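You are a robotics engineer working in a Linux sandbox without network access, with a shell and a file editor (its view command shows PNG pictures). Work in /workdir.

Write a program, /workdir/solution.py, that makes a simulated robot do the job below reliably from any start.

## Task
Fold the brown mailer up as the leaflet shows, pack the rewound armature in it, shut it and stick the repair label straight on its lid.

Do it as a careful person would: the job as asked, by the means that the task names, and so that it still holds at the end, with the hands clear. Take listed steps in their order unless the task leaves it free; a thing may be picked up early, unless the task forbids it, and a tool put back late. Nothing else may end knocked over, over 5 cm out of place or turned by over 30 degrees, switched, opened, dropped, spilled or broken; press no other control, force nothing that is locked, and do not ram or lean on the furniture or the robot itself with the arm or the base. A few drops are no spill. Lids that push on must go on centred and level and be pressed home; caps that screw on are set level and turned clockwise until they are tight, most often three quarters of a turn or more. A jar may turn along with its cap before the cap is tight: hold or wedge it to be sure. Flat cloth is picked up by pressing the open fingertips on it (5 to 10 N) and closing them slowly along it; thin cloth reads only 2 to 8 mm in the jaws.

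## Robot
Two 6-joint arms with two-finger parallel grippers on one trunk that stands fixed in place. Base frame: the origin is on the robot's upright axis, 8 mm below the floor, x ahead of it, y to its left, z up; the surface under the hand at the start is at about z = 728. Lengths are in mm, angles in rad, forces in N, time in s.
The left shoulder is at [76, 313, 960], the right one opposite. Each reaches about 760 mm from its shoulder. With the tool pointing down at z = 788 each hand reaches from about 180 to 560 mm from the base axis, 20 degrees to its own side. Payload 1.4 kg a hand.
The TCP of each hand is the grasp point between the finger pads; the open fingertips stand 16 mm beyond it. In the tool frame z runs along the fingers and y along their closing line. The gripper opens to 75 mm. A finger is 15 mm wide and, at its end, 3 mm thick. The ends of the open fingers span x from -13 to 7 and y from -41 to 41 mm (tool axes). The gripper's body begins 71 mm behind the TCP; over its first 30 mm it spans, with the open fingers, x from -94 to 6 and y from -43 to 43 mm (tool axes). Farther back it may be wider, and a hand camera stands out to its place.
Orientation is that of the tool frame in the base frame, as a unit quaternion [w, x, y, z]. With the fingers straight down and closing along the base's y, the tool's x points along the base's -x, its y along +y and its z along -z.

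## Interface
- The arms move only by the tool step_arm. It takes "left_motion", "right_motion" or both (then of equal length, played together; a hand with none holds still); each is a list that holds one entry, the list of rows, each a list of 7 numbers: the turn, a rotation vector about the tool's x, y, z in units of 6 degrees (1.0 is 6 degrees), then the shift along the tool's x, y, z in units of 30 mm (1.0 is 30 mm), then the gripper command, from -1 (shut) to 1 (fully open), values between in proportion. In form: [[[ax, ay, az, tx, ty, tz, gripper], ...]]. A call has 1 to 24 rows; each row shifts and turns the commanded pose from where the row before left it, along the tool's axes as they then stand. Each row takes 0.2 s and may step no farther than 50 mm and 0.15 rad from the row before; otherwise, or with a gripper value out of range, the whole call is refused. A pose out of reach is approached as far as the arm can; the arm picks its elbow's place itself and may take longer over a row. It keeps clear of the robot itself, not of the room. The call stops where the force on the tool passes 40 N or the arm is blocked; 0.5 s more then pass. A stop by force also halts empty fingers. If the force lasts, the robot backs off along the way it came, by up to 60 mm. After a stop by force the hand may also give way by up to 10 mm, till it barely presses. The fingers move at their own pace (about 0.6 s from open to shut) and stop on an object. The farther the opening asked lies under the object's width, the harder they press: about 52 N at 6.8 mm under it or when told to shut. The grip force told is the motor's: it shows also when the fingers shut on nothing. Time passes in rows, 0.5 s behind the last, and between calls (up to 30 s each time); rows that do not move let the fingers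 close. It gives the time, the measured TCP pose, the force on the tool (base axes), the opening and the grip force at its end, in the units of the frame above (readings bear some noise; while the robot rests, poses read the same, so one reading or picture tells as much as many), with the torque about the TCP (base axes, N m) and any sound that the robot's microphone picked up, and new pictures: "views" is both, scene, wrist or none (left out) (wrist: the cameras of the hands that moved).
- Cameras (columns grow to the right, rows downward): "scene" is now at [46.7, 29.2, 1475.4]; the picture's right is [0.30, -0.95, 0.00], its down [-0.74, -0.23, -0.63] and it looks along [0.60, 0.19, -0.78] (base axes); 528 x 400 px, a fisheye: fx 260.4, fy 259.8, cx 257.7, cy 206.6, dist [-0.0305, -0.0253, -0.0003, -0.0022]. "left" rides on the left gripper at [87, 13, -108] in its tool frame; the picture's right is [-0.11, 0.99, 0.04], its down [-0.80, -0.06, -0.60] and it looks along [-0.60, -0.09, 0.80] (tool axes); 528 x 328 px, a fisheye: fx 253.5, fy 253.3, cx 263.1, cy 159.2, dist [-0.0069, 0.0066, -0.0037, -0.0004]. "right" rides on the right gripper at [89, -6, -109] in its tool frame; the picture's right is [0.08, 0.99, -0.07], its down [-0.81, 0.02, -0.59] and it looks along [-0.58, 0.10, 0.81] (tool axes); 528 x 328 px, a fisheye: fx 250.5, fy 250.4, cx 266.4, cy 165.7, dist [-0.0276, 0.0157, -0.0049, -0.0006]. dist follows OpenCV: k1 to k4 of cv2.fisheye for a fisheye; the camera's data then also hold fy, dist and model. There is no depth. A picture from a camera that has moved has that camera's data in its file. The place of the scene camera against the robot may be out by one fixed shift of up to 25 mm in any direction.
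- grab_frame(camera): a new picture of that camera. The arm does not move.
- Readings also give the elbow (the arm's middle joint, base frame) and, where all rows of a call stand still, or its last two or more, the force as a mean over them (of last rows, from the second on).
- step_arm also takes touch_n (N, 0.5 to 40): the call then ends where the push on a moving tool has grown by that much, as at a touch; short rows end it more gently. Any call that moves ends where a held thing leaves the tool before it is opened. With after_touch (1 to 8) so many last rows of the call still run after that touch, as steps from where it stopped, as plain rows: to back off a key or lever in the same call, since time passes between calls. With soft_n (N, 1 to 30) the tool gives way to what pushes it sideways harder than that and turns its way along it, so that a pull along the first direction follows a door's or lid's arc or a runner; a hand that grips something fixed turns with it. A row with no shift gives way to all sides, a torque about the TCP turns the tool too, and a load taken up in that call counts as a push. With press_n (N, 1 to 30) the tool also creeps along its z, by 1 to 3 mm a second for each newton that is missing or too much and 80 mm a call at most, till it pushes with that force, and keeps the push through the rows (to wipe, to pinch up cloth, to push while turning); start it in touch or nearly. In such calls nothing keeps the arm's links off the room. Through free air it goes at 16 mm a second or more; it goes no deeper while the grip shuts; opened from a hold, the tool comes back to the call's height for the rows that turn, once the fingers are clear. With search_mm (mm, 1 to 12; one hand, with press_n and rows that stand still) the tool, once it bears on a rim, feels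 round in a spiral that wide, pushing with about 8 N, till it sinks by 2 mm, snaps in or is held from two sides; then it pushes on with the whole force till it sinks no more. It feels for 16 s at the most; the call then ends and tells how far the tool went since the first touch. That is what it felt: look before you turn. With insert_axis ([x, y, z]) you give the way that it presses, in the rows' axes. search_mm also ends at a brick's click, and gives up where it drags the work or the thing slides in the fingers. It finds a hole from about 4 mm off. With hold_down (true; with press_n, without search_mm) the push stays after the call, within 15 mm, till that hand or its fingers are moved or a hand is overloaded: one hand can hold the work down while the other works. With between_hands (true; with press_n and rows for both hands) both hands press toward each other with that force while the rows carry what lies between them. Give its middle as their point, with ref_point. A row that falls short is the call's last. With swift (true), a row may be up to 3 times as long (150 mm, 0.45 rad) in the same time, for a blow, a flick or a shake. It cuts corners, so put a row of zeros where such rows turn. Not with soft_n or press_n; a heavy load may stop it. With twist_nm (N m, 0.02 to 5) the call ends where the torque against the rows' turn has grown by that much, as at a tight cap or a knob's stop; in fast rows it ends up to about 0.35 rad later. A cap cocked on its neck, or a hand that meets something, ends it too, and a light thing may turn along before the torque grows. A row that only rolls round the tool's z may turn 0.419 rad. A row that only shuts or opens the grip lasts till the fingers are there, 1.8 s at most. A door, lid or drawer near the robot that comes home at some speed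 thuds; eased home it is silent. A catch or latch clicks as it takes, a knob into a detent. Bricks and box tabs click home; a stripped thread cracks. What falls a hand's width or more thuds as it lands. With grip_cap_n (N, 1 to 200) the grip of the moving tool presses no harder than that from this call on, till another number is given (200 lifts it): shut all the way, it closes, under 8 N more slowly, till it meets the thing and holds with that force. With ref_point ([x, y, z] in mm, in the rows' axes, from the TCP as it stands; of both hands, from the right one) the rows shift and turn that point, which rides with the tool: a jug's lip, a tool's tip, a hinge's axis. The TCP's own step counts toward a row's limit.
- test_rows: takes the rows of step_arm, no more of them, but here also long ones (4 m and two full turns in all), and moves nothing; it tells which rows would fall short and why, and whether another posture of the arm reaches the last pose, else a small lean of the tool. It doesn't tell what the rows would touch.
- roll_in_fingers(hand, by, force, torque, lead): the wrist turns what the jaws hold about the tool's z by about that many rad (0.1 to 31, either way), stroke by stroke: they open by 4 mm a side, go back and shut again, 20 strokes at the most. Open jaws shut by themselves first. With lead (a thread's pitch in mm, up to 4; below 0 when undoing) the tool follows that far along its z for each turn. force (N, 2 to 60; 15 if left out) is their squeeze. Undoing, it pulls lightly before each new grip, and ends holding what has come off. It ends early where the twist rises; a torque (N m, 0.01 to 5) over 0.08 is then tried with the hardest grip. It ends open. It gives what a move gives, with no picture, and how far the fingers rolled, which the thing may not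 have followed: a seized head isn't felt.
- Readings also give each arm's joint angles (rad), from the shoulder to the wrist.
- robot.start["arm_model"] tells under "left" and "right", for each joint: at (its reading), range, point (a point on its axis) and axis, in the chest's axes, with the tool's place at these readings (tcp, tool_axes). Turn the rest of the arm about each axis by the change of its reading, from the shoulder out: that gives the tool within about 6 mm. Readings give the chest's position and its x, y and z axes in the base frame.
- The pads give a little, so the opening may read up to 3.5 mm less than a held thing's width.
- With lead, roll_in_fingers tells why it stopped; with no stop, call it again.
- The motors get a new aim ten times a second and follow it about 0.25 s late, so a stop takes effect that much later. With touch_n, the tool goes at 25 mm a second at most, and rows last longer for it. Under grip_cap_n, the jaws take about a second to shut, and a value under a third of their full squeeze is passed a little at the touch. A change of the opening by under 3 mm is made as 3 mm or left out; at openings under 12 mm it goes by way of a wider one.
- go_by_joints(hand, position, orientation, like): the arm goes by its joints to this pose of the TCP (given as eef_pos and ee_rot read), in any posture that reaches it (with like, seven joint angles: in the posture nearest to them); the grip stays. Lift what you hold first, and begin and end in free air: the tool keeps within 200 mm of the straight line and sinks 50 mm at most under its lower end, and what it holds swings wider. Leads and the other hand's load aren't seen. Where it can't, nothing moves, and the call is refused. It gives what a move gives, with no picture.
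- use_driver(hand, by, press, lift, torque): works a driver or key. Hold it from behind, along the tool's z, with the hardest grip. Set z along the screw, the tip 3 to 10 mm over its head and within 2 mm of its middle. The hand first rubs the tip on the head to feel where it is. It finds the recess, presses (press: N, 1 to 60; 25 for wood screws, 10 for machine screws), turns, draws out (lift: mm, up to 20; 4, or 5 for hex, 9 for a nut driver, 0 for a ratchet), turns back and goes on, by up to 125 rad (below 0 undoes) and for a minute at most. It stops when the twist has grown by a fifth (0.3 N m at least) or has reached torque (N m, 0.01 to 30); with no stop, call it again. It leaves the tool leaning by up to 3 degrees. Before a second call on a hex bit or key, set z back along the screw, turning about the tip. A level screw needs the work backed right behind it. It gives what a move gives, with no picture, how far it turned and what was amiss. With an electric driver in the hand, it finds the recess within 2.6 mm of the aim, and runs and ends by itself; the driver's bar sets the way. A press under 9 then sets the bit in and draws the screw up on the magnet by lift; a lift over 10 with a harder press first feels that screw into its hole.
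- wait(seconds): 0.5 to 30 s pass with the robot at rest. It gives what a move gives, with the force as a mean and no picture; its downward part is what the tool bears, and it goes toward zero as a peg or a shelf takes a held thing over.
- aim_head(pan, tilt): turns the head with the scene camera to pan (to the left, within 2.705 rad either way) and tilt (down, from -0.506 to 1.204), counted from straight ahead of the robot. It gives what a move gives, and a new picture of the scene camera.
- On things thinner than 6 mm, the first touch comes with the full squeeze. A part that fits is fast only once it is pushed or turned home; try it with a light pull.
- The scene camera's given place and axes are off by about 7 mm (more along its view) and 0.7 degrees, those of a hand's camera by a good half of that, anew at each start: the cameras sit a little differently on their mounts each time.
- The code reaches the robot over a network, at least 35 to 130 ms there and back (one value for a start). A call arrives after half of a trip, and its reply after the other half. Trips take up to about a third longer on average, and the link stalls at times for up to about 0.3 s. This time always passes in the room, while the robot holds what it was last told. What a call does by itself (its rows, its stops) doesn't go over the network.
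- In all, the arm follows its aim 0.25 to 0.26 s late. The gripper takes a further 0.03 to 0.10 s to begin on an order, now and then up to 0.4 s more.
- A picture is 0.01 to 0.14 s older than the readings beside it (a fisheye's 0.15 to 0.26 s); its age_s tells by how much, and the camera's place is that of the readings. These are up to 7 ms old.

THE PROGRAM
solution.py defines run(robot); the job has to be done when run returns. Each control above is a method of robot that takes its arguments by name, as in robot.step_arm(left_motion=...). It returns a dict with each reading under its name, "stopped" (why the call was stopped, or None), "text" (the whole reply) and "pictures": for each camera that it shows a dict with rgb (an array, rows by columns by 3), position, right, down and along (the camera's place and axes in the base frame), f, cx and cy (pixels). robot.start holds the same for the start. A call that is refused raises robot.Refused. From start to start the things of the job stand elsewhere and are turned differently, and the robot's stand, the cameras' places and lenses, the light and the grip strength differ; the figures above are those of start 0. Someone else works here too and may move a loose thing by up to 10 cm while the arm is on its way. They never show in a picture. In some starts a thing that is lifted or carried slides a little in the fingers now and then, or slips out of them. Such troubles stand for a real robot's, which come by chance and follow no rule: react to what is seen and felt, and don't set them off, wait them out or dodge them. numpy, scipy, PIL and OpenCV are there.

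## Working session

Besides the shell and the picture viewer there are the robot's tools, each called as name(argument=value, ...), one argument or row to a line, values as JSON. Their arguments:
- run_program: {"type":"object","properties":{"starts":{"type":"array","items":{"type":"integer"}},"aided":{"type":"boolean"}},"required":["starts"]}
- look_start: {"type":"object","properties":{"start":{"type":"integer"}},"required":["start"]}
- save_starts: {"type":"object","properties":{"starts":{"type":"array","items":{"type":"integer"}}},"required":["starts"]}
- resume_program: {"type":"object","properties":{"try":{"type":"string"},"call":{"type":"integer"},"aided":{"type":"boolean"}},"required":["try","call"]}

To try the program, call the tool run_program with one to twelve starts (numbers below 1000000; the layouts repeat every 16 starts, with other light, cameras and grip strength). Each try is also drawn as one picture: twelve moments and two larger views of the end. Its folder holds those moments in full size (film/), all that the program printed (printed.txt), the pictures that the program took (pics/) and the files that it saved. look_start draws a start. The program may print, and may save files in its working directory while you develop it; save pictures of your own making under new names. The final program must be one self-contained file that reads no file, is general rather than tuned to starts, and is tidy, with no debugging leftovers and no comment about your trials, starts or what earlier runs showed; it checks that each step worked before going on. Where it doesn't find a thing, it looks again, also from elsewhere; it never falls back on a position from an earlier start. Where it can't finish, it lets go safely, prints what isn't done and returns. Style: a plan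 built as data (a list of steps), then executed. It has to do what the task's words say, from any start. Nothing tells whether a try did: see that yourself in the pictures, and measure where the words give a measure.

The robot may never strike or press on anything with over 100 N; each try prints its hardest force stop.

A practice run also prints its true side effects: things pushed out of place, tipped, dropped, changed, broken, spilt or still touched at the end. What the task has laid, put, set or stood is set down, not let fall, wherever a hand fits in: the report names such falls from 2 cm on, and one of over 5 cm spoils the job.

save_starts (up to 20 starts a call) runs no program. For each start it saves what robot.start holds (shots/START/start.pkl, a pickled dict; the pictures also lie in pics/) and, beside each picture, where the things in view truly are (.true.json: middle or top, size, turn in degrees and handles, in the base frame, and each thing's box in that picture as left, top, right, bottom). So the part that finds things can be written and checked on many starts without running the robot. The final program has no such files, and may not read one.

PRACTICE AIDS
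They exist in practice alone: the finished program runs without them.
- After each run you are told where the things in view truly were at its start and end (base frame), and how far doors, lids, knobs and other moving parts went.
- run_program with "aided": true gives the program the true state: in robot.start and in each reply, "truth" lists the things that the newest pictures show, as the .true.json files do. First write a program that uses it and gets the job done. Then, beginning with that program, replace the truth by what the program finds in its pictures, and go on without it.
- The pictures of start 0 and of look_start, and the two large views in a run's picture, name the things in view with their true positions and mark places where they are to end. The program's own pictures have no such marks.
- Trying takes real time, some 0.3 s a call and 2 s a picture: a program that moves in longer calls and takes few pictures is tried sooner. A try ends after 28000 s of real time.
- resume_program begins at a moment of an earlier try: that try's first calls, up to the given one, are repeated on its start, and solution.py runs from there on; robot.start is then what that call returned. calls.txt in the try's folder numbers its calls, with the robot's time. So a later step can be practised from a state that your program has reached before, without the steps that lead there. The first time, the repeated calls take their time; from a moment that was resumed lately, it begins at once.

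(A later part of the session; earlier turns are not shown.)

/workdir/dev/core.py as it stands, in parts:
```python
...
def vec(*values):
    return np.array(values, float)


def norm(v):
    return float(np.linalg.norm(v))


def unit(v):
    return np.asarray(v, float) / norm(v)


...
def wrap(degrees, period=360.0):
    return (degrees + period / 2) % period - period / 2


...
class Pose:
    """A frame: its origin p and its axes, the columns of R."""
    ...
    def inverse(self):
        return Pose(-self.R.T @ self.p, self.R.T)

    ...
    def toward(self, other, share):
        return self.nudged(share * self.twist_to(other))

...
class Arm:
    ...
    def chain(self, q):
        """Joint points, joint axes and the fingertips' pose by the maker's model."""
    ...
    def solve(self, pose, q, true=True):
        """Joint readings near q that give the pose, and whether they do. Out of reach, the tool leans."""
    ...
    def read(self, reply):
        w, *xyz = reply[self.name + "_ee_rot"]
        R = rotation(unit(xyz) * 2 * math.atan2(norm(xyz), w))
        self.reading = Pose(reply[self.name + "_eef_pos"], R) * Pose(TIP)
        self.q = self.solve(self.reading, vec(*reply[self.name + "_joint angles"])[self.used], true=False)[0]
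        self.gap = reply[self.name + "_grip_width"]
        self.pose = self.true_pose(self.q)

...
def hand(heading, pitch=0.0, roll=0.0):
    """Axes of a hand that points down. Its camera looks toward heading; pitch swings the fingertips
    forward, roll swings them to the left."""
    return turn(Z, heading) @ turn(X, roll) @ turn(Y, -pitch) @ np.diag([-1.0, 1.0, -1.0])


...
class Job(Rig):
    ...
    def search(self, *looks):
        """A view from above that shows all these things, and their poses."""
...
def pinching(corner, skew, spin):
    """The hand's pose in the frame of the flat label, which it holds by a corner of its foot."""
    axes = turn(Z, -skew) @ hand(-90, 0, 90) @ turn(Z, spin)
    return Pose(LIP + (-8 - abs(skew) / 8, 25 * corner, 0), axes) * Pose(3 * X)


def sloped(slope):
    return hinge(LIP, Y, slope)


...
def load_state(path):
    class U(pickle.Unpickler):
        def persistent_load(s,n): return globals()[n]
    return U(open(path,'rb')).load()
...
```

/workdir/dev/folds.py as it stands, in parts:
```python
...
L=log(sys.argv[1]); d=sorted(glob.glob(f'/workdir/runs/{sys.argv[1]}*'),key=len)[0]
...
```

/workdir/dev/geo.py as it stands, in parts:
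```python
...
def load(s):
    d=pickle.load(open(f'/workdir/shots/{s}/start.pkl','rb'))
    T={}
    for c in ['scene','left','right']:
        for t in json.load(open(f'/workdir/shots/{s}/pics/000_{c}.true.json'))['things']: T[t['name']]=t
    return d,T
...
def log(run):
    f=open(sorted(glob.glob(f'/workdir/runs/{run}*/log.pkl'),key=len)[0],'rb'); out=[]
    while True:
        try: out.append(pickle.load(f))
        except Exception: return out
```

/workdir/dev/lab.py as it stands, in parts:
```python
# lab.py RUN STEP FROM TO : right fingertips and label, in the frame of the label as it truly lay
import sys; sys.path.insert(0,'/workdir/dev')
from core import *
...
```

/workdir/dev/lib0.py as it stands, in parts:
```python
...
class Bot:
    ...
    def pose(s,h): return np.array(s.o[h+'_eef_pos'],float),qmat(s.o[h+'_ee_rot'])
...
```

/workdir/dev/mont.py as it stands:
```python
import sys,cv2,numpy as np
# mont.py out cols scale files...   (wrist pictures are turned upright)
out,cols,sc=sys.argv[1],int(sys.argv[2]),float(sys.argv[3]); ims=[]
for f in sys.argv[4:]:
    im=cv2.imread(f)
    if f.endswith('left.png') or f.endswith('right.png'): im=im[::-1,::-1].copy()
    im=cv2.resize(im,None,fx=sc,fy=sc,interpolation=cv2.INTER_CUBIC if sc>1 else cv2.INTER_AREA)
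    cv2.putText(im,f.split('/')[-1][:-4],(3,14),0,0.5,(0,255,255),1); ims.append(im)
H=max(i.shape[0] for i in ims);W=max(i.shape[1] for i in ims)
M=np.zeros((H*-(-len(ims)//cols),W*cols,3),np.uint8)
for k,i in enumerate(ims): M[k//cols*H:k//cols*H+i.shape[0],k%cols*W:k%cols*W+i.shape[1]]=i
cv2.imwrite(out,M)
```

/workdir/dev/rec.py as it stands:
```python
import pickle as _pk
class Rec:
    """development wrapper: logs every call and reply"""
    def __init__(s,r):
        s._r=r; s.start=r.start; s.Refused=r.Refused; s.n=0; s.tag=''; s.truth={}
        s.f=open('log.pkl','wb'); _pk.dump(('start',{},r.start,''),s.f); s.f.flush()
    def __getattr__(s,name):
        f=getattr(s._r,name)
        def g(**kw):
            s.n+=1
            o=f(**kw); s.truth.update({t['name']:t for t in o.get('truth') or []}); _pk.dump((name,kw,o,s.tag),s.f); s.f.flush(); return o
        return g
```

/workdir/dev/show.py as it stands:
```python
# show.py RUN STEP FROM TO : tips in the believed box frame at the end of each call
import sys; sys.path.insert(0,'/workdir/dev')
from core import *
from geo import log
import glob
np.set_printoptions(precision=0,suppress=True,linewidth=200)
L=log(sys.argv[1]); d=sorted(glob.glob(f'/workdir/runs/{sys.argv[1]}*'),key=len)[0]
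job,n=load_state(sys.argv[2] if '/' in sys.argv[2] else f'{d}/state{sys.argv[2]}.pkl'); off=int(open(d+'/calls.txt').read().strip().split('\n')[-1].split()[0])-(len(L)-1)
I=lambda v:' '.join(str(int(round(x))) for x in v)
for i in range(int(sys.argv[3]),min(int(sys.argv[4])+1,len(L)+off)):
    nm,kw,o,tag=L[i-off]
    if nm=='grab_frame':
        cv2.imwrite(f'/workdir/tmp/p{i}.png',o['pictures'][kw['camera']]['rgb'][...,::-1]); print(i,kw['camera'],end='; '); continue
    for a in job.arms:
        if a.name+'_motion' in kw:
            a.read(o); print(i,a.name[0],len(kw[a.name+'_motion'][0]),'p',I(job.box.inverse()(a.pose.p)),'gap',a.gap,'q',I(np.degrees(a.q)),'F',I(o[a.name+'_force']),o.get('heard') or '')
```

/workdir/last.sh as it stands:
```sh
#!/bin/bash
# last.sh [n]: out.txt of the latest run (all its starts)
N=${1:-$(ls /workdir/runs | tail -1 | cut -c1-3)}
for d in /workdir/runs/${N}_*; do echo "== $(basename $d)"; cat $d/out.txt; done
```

```bash
cd /workdir && ./last.sh | cut -c1-400; python3 - <<'E'
import pickle,re,collections
D=pickle.load(open('tmp/meet.pkl','rb')); print(len(D))
c=collections.Counter(re.sub(r'-?[\d.]+','N',d[-1])[:260] for d in D)
for k,v in c.most_common(5): print(v,k)
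print([d[-1] for d in D if 'other arm' in d[-1]][0])
E
```

```text
== 104_start3
270 | 
270
114 every row is in reach
38 left hand would fall short: row N, N, N (row N: joint N at its end (N is at the shoulder); short by N mm and N rad; no clear posture reaches the last pose from here; it does with the tool turned by [N, N, N] rad about the base axes)
38 left hand would fall short: row N (row N: the arm would meet the other arm; short by N mm and N rad; no clear posture reaches the last pose from here; it does with the tool turned by [N, N, N] rad about the base axes)
36 left hand would fall short: row N, N (row N: joint N at its end (N is at the shoulder); short by N mm and N rad; another posture of the arm reaches the last pose)
24 left hand would fall short: row N, N, N (row N: joint N at its end (N is at the shoulder); short by N mm and N rad; another posture of the arm reaches the last pose)
left hand would fall short: row 3 (row 3: the arm would meet the other arm; short by 10.0 mm and 0.0 rad; no clear posture reaches the last pose from here; it does with the tool turned by [-0.157, 0.192, -0.087] rad about the base axes)
```

```bash
cd /workdir && cat > tmp/t.py <<'E'
import sys,pickle,re; sys.path.insert(0,'/workdir/dev')
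from core import *
D=pickle.load(open('tmp/meet.pkl','rb')); C=[]; FREE=[]
for p,R,q,way,gap,t in D:
    Rp=Pose(p,R); a,b=Pose(*way[1]),Pose(*way[2])
    m=re.search(r'row 3: the arm would meet the other arm; short by ([\d.]+)',t)
    if m: C.append((Rp.inverse()*Pose(b.p+unit(a.p-b.p)*float(m.group(1)),b.R),gap))
    elif t.startswith('every'): FREE+=[(Rp.inverse()*a.toward(b,s),gap) for s in (.5,.75,1)]
print(len(C),len(FREE),set(re.findall(r'joint (\d)',' '.join(d[-1] for d in D))))
def segs(x,gap):
    g=gap/2
    return [((x[0],s*(g+x[1]),x[2]),(x[3],s*(g*x[17]+x[4]),x[5]),x[6]) for s in(1,-1)]+[((x[7],0,x[8]),(x[9],0,-250),x[10]),((x[11],0,x[12]),(x[13],0,x[14]),x[15])]
S=np.linspace(0,1,7)[:,None]
def pts(x,gap):
    P=segs(x,gap); return np.vstack([vec(*a)+S*(vec(*b)-vec(*a)) for a,b,r in P]),np.repeat([r for *_,r in P],7)
def dist(x,rel,gap,w=False):
    a,ra=pts(x,0); b,rb=pts(x,gap); d=np.linalg.norm(a[:,None]-rel(b)[None],axis=2)-ra[:,None]-rb
    return np.unravel_index(d.argmin(),d.shape) if w else d.min()
x0=vec(-3,3,-8,-30,10,-80,14,-44,-110,-44,55,95,-130,-20,-200,25,0,.5)
f=least_squares(lambda x:np.r_[[dist(x,*c) for c in C],[min(0,dist(x,*c)) for c in FREE],(x-x0)/15],x0,loss='soft_l1',f_scale=3)
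print(f.x.round(),f.fun[:len(C)].round(),f.fun[len(C):-18].min())
import collections; print(collections.Counter((int(i//7),int(j//7)) for i,j in (dist(f.x,*c,True) for c in C)))
pickle.dump(f.x,open('tmp/meetx.pkl','wb'))
for name,ax,at,gap in (('old',hand(-60,15),(8,0,0),0),('a',hand(-75,20,-15),(10,5,0),0),('b',hand(-90,20,-20),(10,5,0),0),('c',hand(-75,10,-25),(10,5,0),0),('v1',hand(-50,5),(50,55,100),75),('v2',hand(-105,5),(30,25,100),75),('v3',hand(-60,5,-15),(60,55,100),75),('v4',hand(-95,5,-12),(45,25,100),75)):
    print(name,[[int(min(dist(f.x,(Pose(up*Z)*sloped(sl)*pinching(1 if k>0 else -1,k,sp)*Pose(-bk*Z)).inverse()*Pose(at,ax),gap) for up,sl,bk in (((0,35,0),(0,35,32),(60,35,50),(0,55,0)) if gap==0 else ((60,35,0),(85,45,0),(40,45,0))))) for k in (-25,-12,0,12,25)] for sp in(0,180)])
E
python3 tmp/t.py
```

```text
40 342 {'4'}
[  15.  -12.   28.   32.  -29.  166.    5.  -53.   -8.  -76.   12.   77.  -52.   20. -176.    5.    0.  -23.] [37.  1. -9.  6. 13. -3. -9. -1. 15. -4. -1.  4.  7.  3. 10.  5.  1.  7. -3.  8.  1. 24.  9.  0. 11.  9. 29. -3.  7.  2.  9.  3. 21.  6.  6.  8.  9.  2.  2.  4.] -8.939810712619234
Counter({(2, 3): 12, (2, 2): 8, (2, 0): 8, (0, 1): 4, (2, 1): 3, (0, 0): 3, (3, 0): 2})
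old [[3, -2, 0, 12, -3], [-4, -5, 0, -5, -8]]
a [[0, -5, 0, 15, 3], [-6, 0, 5, 0, -9]]
b [[-3, -6, 1, 16, 4], [-7, -9, -3, 0, -11]]
c [[-3, -1, 3, 14, 4], [-6, -5, -1, -1, -5]]
v1 [[13, 32, 41, 6, 8], [23, 28, 34, 30, 24]]
v2 [[11, 17, 20, 0, 6], [17, 18, 20, 23, 18]]
v3 [[16, 31, 38, 0, -4], [-3, 1, 14, 30, 24]]
v4 [[10, 17, 19, -5, 0], [28, 27, 20, 29, 24]]
```

```bash
cd /workdir && cat > tmp/t2.py <<'E'
exec(open('tmp/t.py').read().split('f=least')[0])
print([(int(dist(x0,*c)),*(int(i) for i in dist(x0,*c,True))) for c in C])
print(sorted((int(dist(x0,*c)),*(int(i) for i in dist(x0,*c,True))) for c in FREE)[:25])
print([re.search(r'short by ([\d.]+ mm and [\d.]+)',d[-1]).group(1).replace(' mm and','') for d in D if 'row 3: the arm would meet' in d[-1]])
E
python3 tmp/t2.py
```

```text
40 342 {'4'}
[(3, 22, 14), (-10, 1, 7), (-32, 14, 10), (-38, 14, 9), (12, 14, 14), (-18, 14, 14), (-20, 14, 14), (-2, 14, 14), (-23, 14, 14), (-12, 14, 7), (-2, 16, 22), (-56, 16, 23), (-13, 9, 7), (-48, 14, 9), (-49, 15, 21), (17, 14, 7), (16, 16, 21), (-68, 15, 21), (-53, 15, 21), (-13, 10, 7), (-19, 9, 7), (29, 14, 21), (-24, 15, 21), (2, 9, 7), (37, 7, 7), (-17, 15, 22), (-10, 16, 21), (-2, 14, 21), (-5, 14, 8), (-6, 14, 7), (-48, 14, 14), (1, 14, 14), (-25, 14, 14), (-48, 14, 9), (-49, 15, 21), (15, 15, 21), (17, 14, 7), (6, 14, 7), (-18, 8, 0), (-46, 14, 10)]
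[(-63, 14, 21), (-45, 15, 22), (-40, 14, 7), (-39, 14, 7), (-36, 14, 21), (-33, 14, 21), (-32, 14, 22), (-30, 14, 14), (-29, 14, 11), (-29, 14, 11), (-29, 15, 21), (-28, 14, 11), (-27, 16, 21), (-26, 3, 7), (-26, 15, 21), (-25, 15, 21), (-24, 3, 8), (-24, 14, 8), (-24, 15, 21), (-23, 14, 14), (-22, 8, 7), (-22, 11, 0), (-22, 14, 9), (-22, 14, 21), (-22, 16, 21)]
['10.0 0.0', '10.0 0.0', '8.0 0.0', '19.0 0.0', '22.0 0.0', '7.0 0.0', '30.0 0.0', '25.0 0.0', '60.0 0.0', '10.0 0.0', '51.0 0.0', '19.0 0.0', '17.0 0.0', '6.0 0.0', '17.0 0.0', '30.0 0.0', '28.0 0.0', '14.0 0.0', '55.0 0.0', '8.0 0.0', '13.0 0.0', '5.0 0.0', '85.0 0.0', '69.0 0.0', '12.0 0.0', '78.0 0.0', '45.0 0.0', '17.0 0.0', '23.0 0.0', '42.0 0.0', '14.0 0.0', '11.0 0.0', '7.0 0.0', '31.0 0.0', '50.0 0.0', '65.0 0.0', '51.0 0.0', '44.0 0.0', '18.0 0.0', '4.0 0.0']
```

```bash
cd /workdir && sed -i 's/for s in (.5,.75,1)\]/for s in (1,)]/; s/(x-x0)\/15\]/(x-x0)\/np.r_[[2.5]*17,.05]]/' tmp/t.py && python3 tmp/t2.py | sed -n 3p; python3 tmp/t.py
```

```text
[(-63, 14, 21), (-45, 15, 22), (-40, 14, 7), (-39, 14, 7), (-36, 14, 21), (-32, 14, 22), (-30, 14, 14), (-29, 14, 11), (-29, 14, 11), (-29, 15, 21), (-27, 16, 21), (-26, 15, 21), (-25, 15, 21), (-24, 3, 8), (-24, 14, 8), (-23, 14, 14), (-22, 11, 0), (-22, 14, 9), (-22, 16, 21), (-21, 3, 8), (-21, 4, 8), (-21, 14, 21), (-20, 11, 2), (-20, 15, 21), (-20, 21, 21)]
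40 114 {'4'}
[  19.   -5.   88.  -29.   -5.  -60.    5.  -71.  -56.  -45.   14.   86.  -35.  -26. -202.    4.   -0.    1.] [ 5. -2.  4.  1. 11. -2.  0. -2. 17.  0. 11.  8. -5.  2.  4.  1.  3.  1. -1.  1. -6.  6. -0.  3. -1.  1. -3. -0.  1. -3.  1. 13.  7. -1.  2.  0. -5.  2.  1.  0.] -7.843296648211299
Counter({(2, 3): 15, (1, 1): 5, (2, 1): 5, (1, 0): 4, (3, 1): 3, (0, 0): 3, (0, 1): 3, (2, 0): 1, (1, 3): 1})
old [[-1, -2, -4, 18, 7], [-1, 6, 10, -3, -2]]
a [[-3, -4, -2, 17, 8], [1, 7, 10, 0, 0]]
b [[-4, -3, -2, 17, 9], [1, 9, 11, 1, -2]]
c [[-3, -4, 0, 16, 7], [3, 10, 11, 1, -1]]
v1 [[0, 19, 38, 6, 18], [40, 53, 59, 23, 17]]
v2 [[11, 7, 18, 0, 5], [23, 37, 35, 0, 2]]
v3 [[2, 23, 39, 4, 14], [39, 51, 55, 16, 19]]
v4 [[8, 9, 24, -3, 4], [30, 38, 40, 3, 7]]
```

```bash
cd /workdir && cat > tmp/t3.py <<'E'
import sys,pickle,re; sys.path.insert(0,'/workdir/dev')
from core import *
D=pickle.load(open('tmp/meet.pkl','rb')); job,_=load_state('runs/103_start3/state17.pkl'); L,R=job.arms
print([int(norm(R.chain(d[2])[2].p-d[0])) for d in D[::45]],[np.degrees(d[2]).astype(int).tolist() for d in D[::45]])
A=[(np.degrees(L.solve(Pose(*d[3][0]),vec(0,.5,1.5,1,1.57,0),true=False)[0][3]),'row 1: joint 4' in d[-1]) for d in D]
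print(min(a for a,b in A if b),max(a for a,b in A if not b))
exec(open('tmp/t.py').read().split('f=least')[0].split('print(len(C)')[1].split('\n',1)[1])
for k in range(6):
    o=[]
    for p,Rr,q,way,gap,t in D[45*k:45*k+45]:
        if 'row 3: the arm would meet' in t or t.startswith('every'): o.append((int(dist(x0,Pose(p,Rr).inverse()*Pose(*way[2]),gap)),'' if t.startswith('every') else 'X'))
    print(' '.join(f'{a}{b}' for a,b in sorted(o)))
E
python3 tmp/t3.py
```

```text
[4, 4, 2, 2, 2, 2] [[35, 17, 155, -50, 96, 107], [51, 16, 146, -39, 109, -63], [63, 30, 117, -5, 135, -46], [65, 45, 89, 33, 147, -24], [63, 32, 118, -23, 119, -55], [70, 52, 75, 20, 138, -38]]
89.74493205869932 90.4115328431936
-36X -24 -24 -21 -21 -20 -15X -11 -9 -2X 0 0 3 8 14 17 17 18 18 20 20 37 44 47 50 78
-49X -43X -39 -37X -30 -22 -21X -20X -19 -16 -16X -15 -13 -12 -4 -3 -2 -2 -1X 0 0 13 17 26 33 38
-72X -69X -57X -53X -36 -32X -29 -29 -26 -24X -23 -21 -19 -18 -16 -9 -4X 4 4X 7 9 11 43
-69X -60X -50X -42X -27 -23X -22 -19 -16X -13X -12 -7 -4X -3 -2 -1 0X 1 1 4 5 7 13 15 18 25 25 30X 32 38 47X
-58X -43X -40 -30X -29X -22 -20 -19 -12 -7 -5 -5X -3 -2 0 1 2 5 7 15 18 41 49
-63 -57X -47X -45 -33X -32 -29 -25 -21X -20 -14X -9 -7X -5 -4 -3 -2 -1 0 4 18 21 27 28 37
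```

```bash
cd /workdir && sed -n '3p;11,17p' runs/103_start15/out.txt | cut -c1-800; python3 dev/show.py 103_start15 10 262 282 | cut -c1-100; python3 dev/show.py 103_start15 16 469 477 >/dev/null; python3 dev/mont.py tmp/a.png 2 1.3 tmp/p476.png tmp/p477.png
```

```text
search [0.91, 0.89, 0.95] | places [352. 75. 715.1] [365. 190. 715.1] | aside [510. 480. 715.1] 90.0 54.6 | armature [532. 444. 715.1] 170.0 0.82 | #39 2:clear_way (441, 135, -78) | 
 .tilt tilt 3 B=83 |  .scooped err -5,-0,1 B=90 Ri=9 Ro=26 Rt=10 |  .rolled err -4,1,1 Rfe=90 Ri=59 Ro=89 Rt=97 |  .open err -4,-0,1 Ri=107 Rt=73 |  .drawn err -4,-0,1 F=88 Ri=99 Rt=81 | True |  look err -2,1,0 Lbe=80(68) Lfe=102(85) | UNR _watch:2189l(10, 0, '4') UNR NEAR roll_side:r1 #295 10:roll_side (369, 182, -86) err -2,1,0 | 
 .tilt err 1,-2,1 tilt 7 |  .scooped err 3,-1,0 Li=10 Lo=28 Lt=11 |  .rolled err 3,-1,0 Lbe=89 Lfe=93 Li=58 Lo=90 Lt=98 | STOPPED row 2 (left hand): the held thing left the tool; the commanded pose is now [(1495, 'roll_side'), (1461, 'latch_side')] |  .open Lfe=89 Li=104 Lt=76 |  .drawn Li=99 Lt=81 | True |  look err 2,1,1 Li=88 Lt=92 | #345 11:roll_side (370, 183, -85) err 2,1,1 | 
 look err 2,1,1 | armature [512. 488. 713.3] -90.0 0.89 |  . err 2,1,1 | [16.4 12.1 15.9] 179.8 45 | #368 12:pack (370, 183, -85) err 2,1,1 | 
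 look err 2,0,1 | #381 13:fold_wing (370, 183, -85) err 2,0,1 Lw=93 | 
 look err 2,1,0 | #395 14:fold_wing (368, 183, -85) Rw=93 | 
 look err 2,1,1 Rw=93(70) |  .tuck err 1,12,-2 tuck=79 | UNR _watch:2189l(11, 1, '6') #411 15:fold_tuck (381, 185, -87) err 1,14,-1 tuck=45 | 
 look err 2,1,0 Rw=93(70) |  .-2,-3 err 2,1,0 lid=6 tuck=56 |  .-1,-1 err 2,-0,0 tuck=70 |  .1,1 err 2,-0,0 tuck=83 |  .1,1 err 2,-0,0 tuck=102 |  .-0,0 err 2,-0,0 lid=4 tuck=115 |  .1,0 err 2,-0,0 lid=11 |  .2,1 err 2,-0,0 lid=20 |  .2,1 err 2,-0,0 lid=29 |  .2,1 err 2,-0,0 lid=38 tuck=119 |  .1,-1 err 2,-0,0 lid=45 tuck=123 |  .1,-1 err 2,-0,0 lid=52 |  .-1,-1 err 2,-0,0 lid=60 |  .pressed err 2,-0,0 lid=87 Rw=90 tuck=92 |  look err -2,1,1 Rw=90(70) tuck=92(80) | #477 16:shut_lid (380, 185, -87) err -2,1,1 | 
262 l 24 p -74 46 78 gap 2.2 q -13 34 111 44 38 -103 F 0 2 12 
262 r 24 p 76 0 38 gap 48.6 q 55 42 105 -7 103 49 F -5 -5 4 
263 l 6 p -74 46 78 gap 2.2 q -13 34 111 43 38 -103 F 0 2 13 
263 r 6 p 83 1 22 gap 28.4 q 58 50 90 12 113 46 F -1 0 2 
264 right; 265 left; 266 scene; 268 r 2 p 85 0 20 gap 20.0 q 59 52 85 18 116 46 F -2 -6 5 
269 r 1 p 90 0 20 gap 10.3 q 59 52 84 20 117 46 F -3 -9 5 
270 r 1 p 91 0 20 gap 8.8 q 59 52 84 20 117 46 F -1 0 3 
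271 r 1 p 91 0 20 gap 8.8 q 59 52 84 20 117 46 F 1 -2 3 
272 l 4 p -77 46 78 gap 2.2 q -13 34 111 43 39 -103 F 0 -3 11 
272 r 4 p 100 0 19 gap 16.3 q 58 51 86 19 118 45 F 0 7 0 
273 right; 274 left; 275 scene; 276 r 4 p 99 -5 3 gap 16.3 q 58 53 86 18 116 46 F -2 1 6 click
277 right; 278 left; 279 scene; 280 l 5 p -74 45 79 gap 2.2 q -12 34 111 44 38 -103 F -1 1 8 
280 r 5 p 95 -1 11 gap 26.0 q 59 53 85 19 117 46 F 0 -2 0 
281 r 4 p 95 -1 73 gap 28.8 q 59 46 82 29 117 46 F 2 2 -1 
282 r 3 p 91 -11 74 gap 0.0 q 57 47 78 34 110 46 F 0 0 0 
```

View /workdir/tmp/a.png

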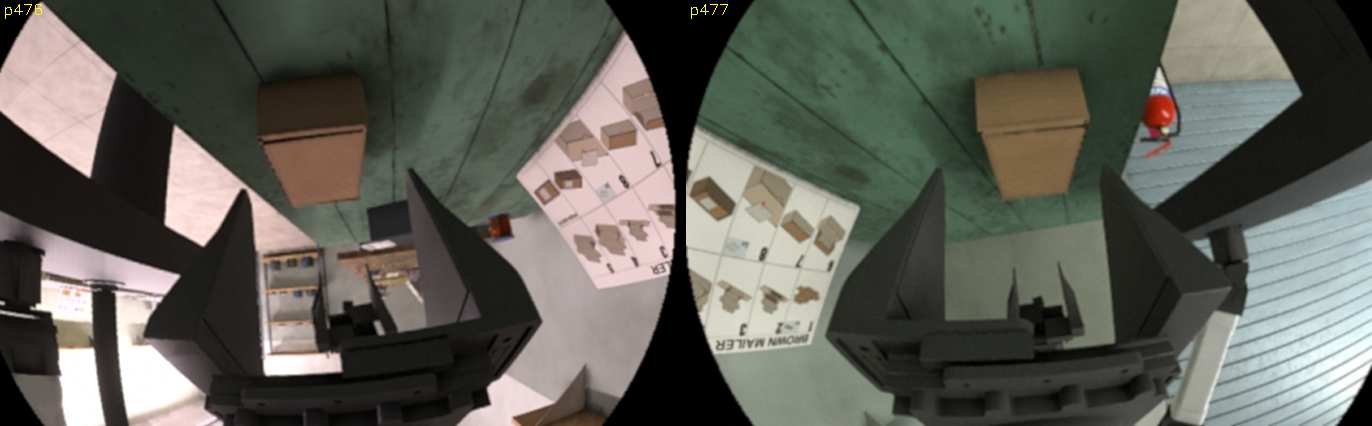

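```bash
cd /workdir && cat > dev/packerr.py <<'E'
import sys,glob; sys.path.insert(0,'/workdir/dev')
from core import *
from geo import log
import os
for r in sys.argv[1:]:
  for d in sorted(glob.glob(f'/workdir/runs/{r}*')):
    if not os.path.exists(d+'/state13.pkl') or not os.path.exists(d+'/state12.pkl'): continue
    L=log(d.split('/')[-1]); j0,n0=load_state(d+'/state12.pkl'); job,n1=load_state(d+'/state13.pkl'); a=job.left; o=[]; T={}; first=True
    off=int(open(d+'/calls.txt').read().strip().split('\n')[-1].split()[0])-(len(L)-1)
    for i in range(n0+1,n1+1):
        nm,kw,r_,tag=L[i-off]; T={t['name']:t for t in r_['truth']}; t=T.get('rewound armature')
        if not t: continue
        c=job.dev(vec(*t['centre']))
        if first: o+=['seen err',job.armature.inverse()(c),'yaw',int(wrap(t['yaw']-job.armature.yaw)),'size',t.get('size')]; first=False
        if 'left_motion' in kw:
            a.read(r_)
            if 24<a.gap<39 and len(kw['left_motion'][0])>4: o+=['| hand',a.pose.inverse()(c)]+(['tips',job.box.inverse()(a.pose.p)] if norm(a.pose.p-job.box.p)<50 else [])
    print(d.split('/')[-1],*o,'end',job.box.inverse()(c))
E
python3 dev/packerr.py 101 103 087 | sed 's/  */ /g'
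```

```text
101_start1 seen err [-5.6 -0. 17.5] yaw 0 size [155.0, 36.0, 36.0] | hand [ 2.4 -2.5 -12.2] | hand [ 2. -2. -11.8] | hand [ 2.3 -0.7 -12.4] tips [ 3.5 1.6 12.9] end [-2.5 -2. 22.2]
101_start5 seen err [ 5.4 -8.6 18.5] yaw 0 size [155.0, 36.0, 36.0] | hand [ -6.6 1.4 -10.4] | hand [ -5.6 2.2 -10.7] | hand [ -5.6 -1.5 -10.2] | hand [ -4.3 -0.6 -11.1] tips [-0.2 2. 11.9] end [ 4.1 -0.4 22.8]
103_start0 seen err [-0.5 1.3 18.5] yaw 0 size [155.0, 36.0, 36.0] | hand [-1.5 1.1 -9.7] | hand [ -2.2 -0.4 -10.8] | hand [ -2.2 0.2 -11. ] tips [ 2.2 2.4 14.5] end [ 5.1 -1.4 25.4]
103_start15 seen err [ 2.7 -2.1 17.5] yaw 0 size [155.0, 36.0, 36.0] | hand [ 7.5 -0.7 -10. ] | hand [ 3.3 -2.1 -9.5] | hand [ 4.3 -1. -11.2] | hand [ 3.6 -1. -10.5] tips [12.5 17.1 19.2] end [10. 3.6 18.7]
103_start2 seen err [ 4.6 -1.2 17.5] yaw 0 size [155.0, 36.0, 36.0] | hand [-5.8 -0.6 -9.6] | hand [ -6.9 -0.9 -10. ] | hand [-6.1 -1. -9.3] tips [-0. 0.2 12.1] end [ 5.4 -4.4 21.3]
103_start3 seen err [-1. 2.1 18.5] yaw 0 size [155.0, 36.0, 36.0] | hand [-1.7 -0.7 -8.7] | hand [-3.5 -0.7 -9.5] | hand [-2.6 -1. -9. ] tips [ 0.7 0.8 14.9] end [ 3.2 -2.7 23.6]
103_start7 seen err [ 2.4 -4.2 17.5] yaw 0 size [155.0, 36.0, 36.0] | hand [-4.2 1. -9.6] | hand [-1.4 1.4 -8.3] | hand [-3.9 -1.6 -8.8] | hand [ -2.5 -0.9 -10. ] tips [ 0.5 1.8 17.1] end [ 5.4 -0.9 21.2]
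087_start16 seen err [ 0.6 1.1 18.5] yaw -1 size [155.0, 36.0, 36.0] | hand [ 0. -2.6 -8.1] | hand [-0.9 -3. -7.4] | hand [-2.1 -1.2 -8.6] | hand [-1.2 -1.4 -8.7] tips [ 1.4 2.4 17.1] end [ 4.2 -3.7 24.5]
```

```bash
cd /workdir && ls . src dev && wc -l src/*.py && cat mk.sh
```

```text
.:
__pycache__
build.sh
cal
dev
exp
last.sh
mk.sh
pics
runs
shots
solution.py
src
start0
sum.sh
tmp

dev:
arm16.py
armset.py
bodyfit.py
cal7.py
col.py
core.py
crop.py
devtools.py
droop.py
dry.py
ed.py
ev.py
evarm.py
evfit.py
evspot.py
fit0.py
folds.py
force.py
geo.py
harness.py
kin0.py
kin1.py
kin2.py
kin3.py
kin4.py
kin5.py
lab.py
labreach.py
labset.py
lib0.py
lidopt.py
lidopt2.py
lidopt3.py
lidopt4.py
lidsim.py
looks.py
mkset.py
mont.py
moved.py
once.py
packerr.py
probe2.py
reach.py
rec.py
rollpeek.py
show.py
showmap.py
showset.py
stiff.py
tab.py
tail.py
top16.py
twice.py

src:
a_base.py
b_arm.py
c_mailer.py
d_vision.py
e_track.py
f_things.py
g_job.py
h_place.py
i_walls.py
j_sides.py
k_pack.py
l_lid.py
m_label.py
z_plan.py
  111 src/a_base.py
  263 src/b_arm.py
   81 src/c_mailer.py
  175 src/d_vision.py
  107 src/e_track.py
  102 src/f_things.py
  151 src/g_job.py
  151 src/h_place.py
  198 src/i_walls.py
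  163 src/j_sides.py
  104 src/k_pack.py
  169 src/l_lid.py
  220 src/m_label.py
   47 src/z_plan.py
 2042 total
#!/bin/bash
# mk.sh [LAST [RUN STEP [extra.py]]] : development build of the whole plan
cd /workdir; R=None; [ -n "$2" ] && R="('$2',$3)"
cat src/*.py dev/rec.py dev/devtools.py dev/harness.py > dev/core.py
(cat dev/core.py; echo "LAST=${1:-99}; RESUME=$R"; [ -n "$4" ] && cat $4) > solution.py; python3 -m py_compile solution.py
```

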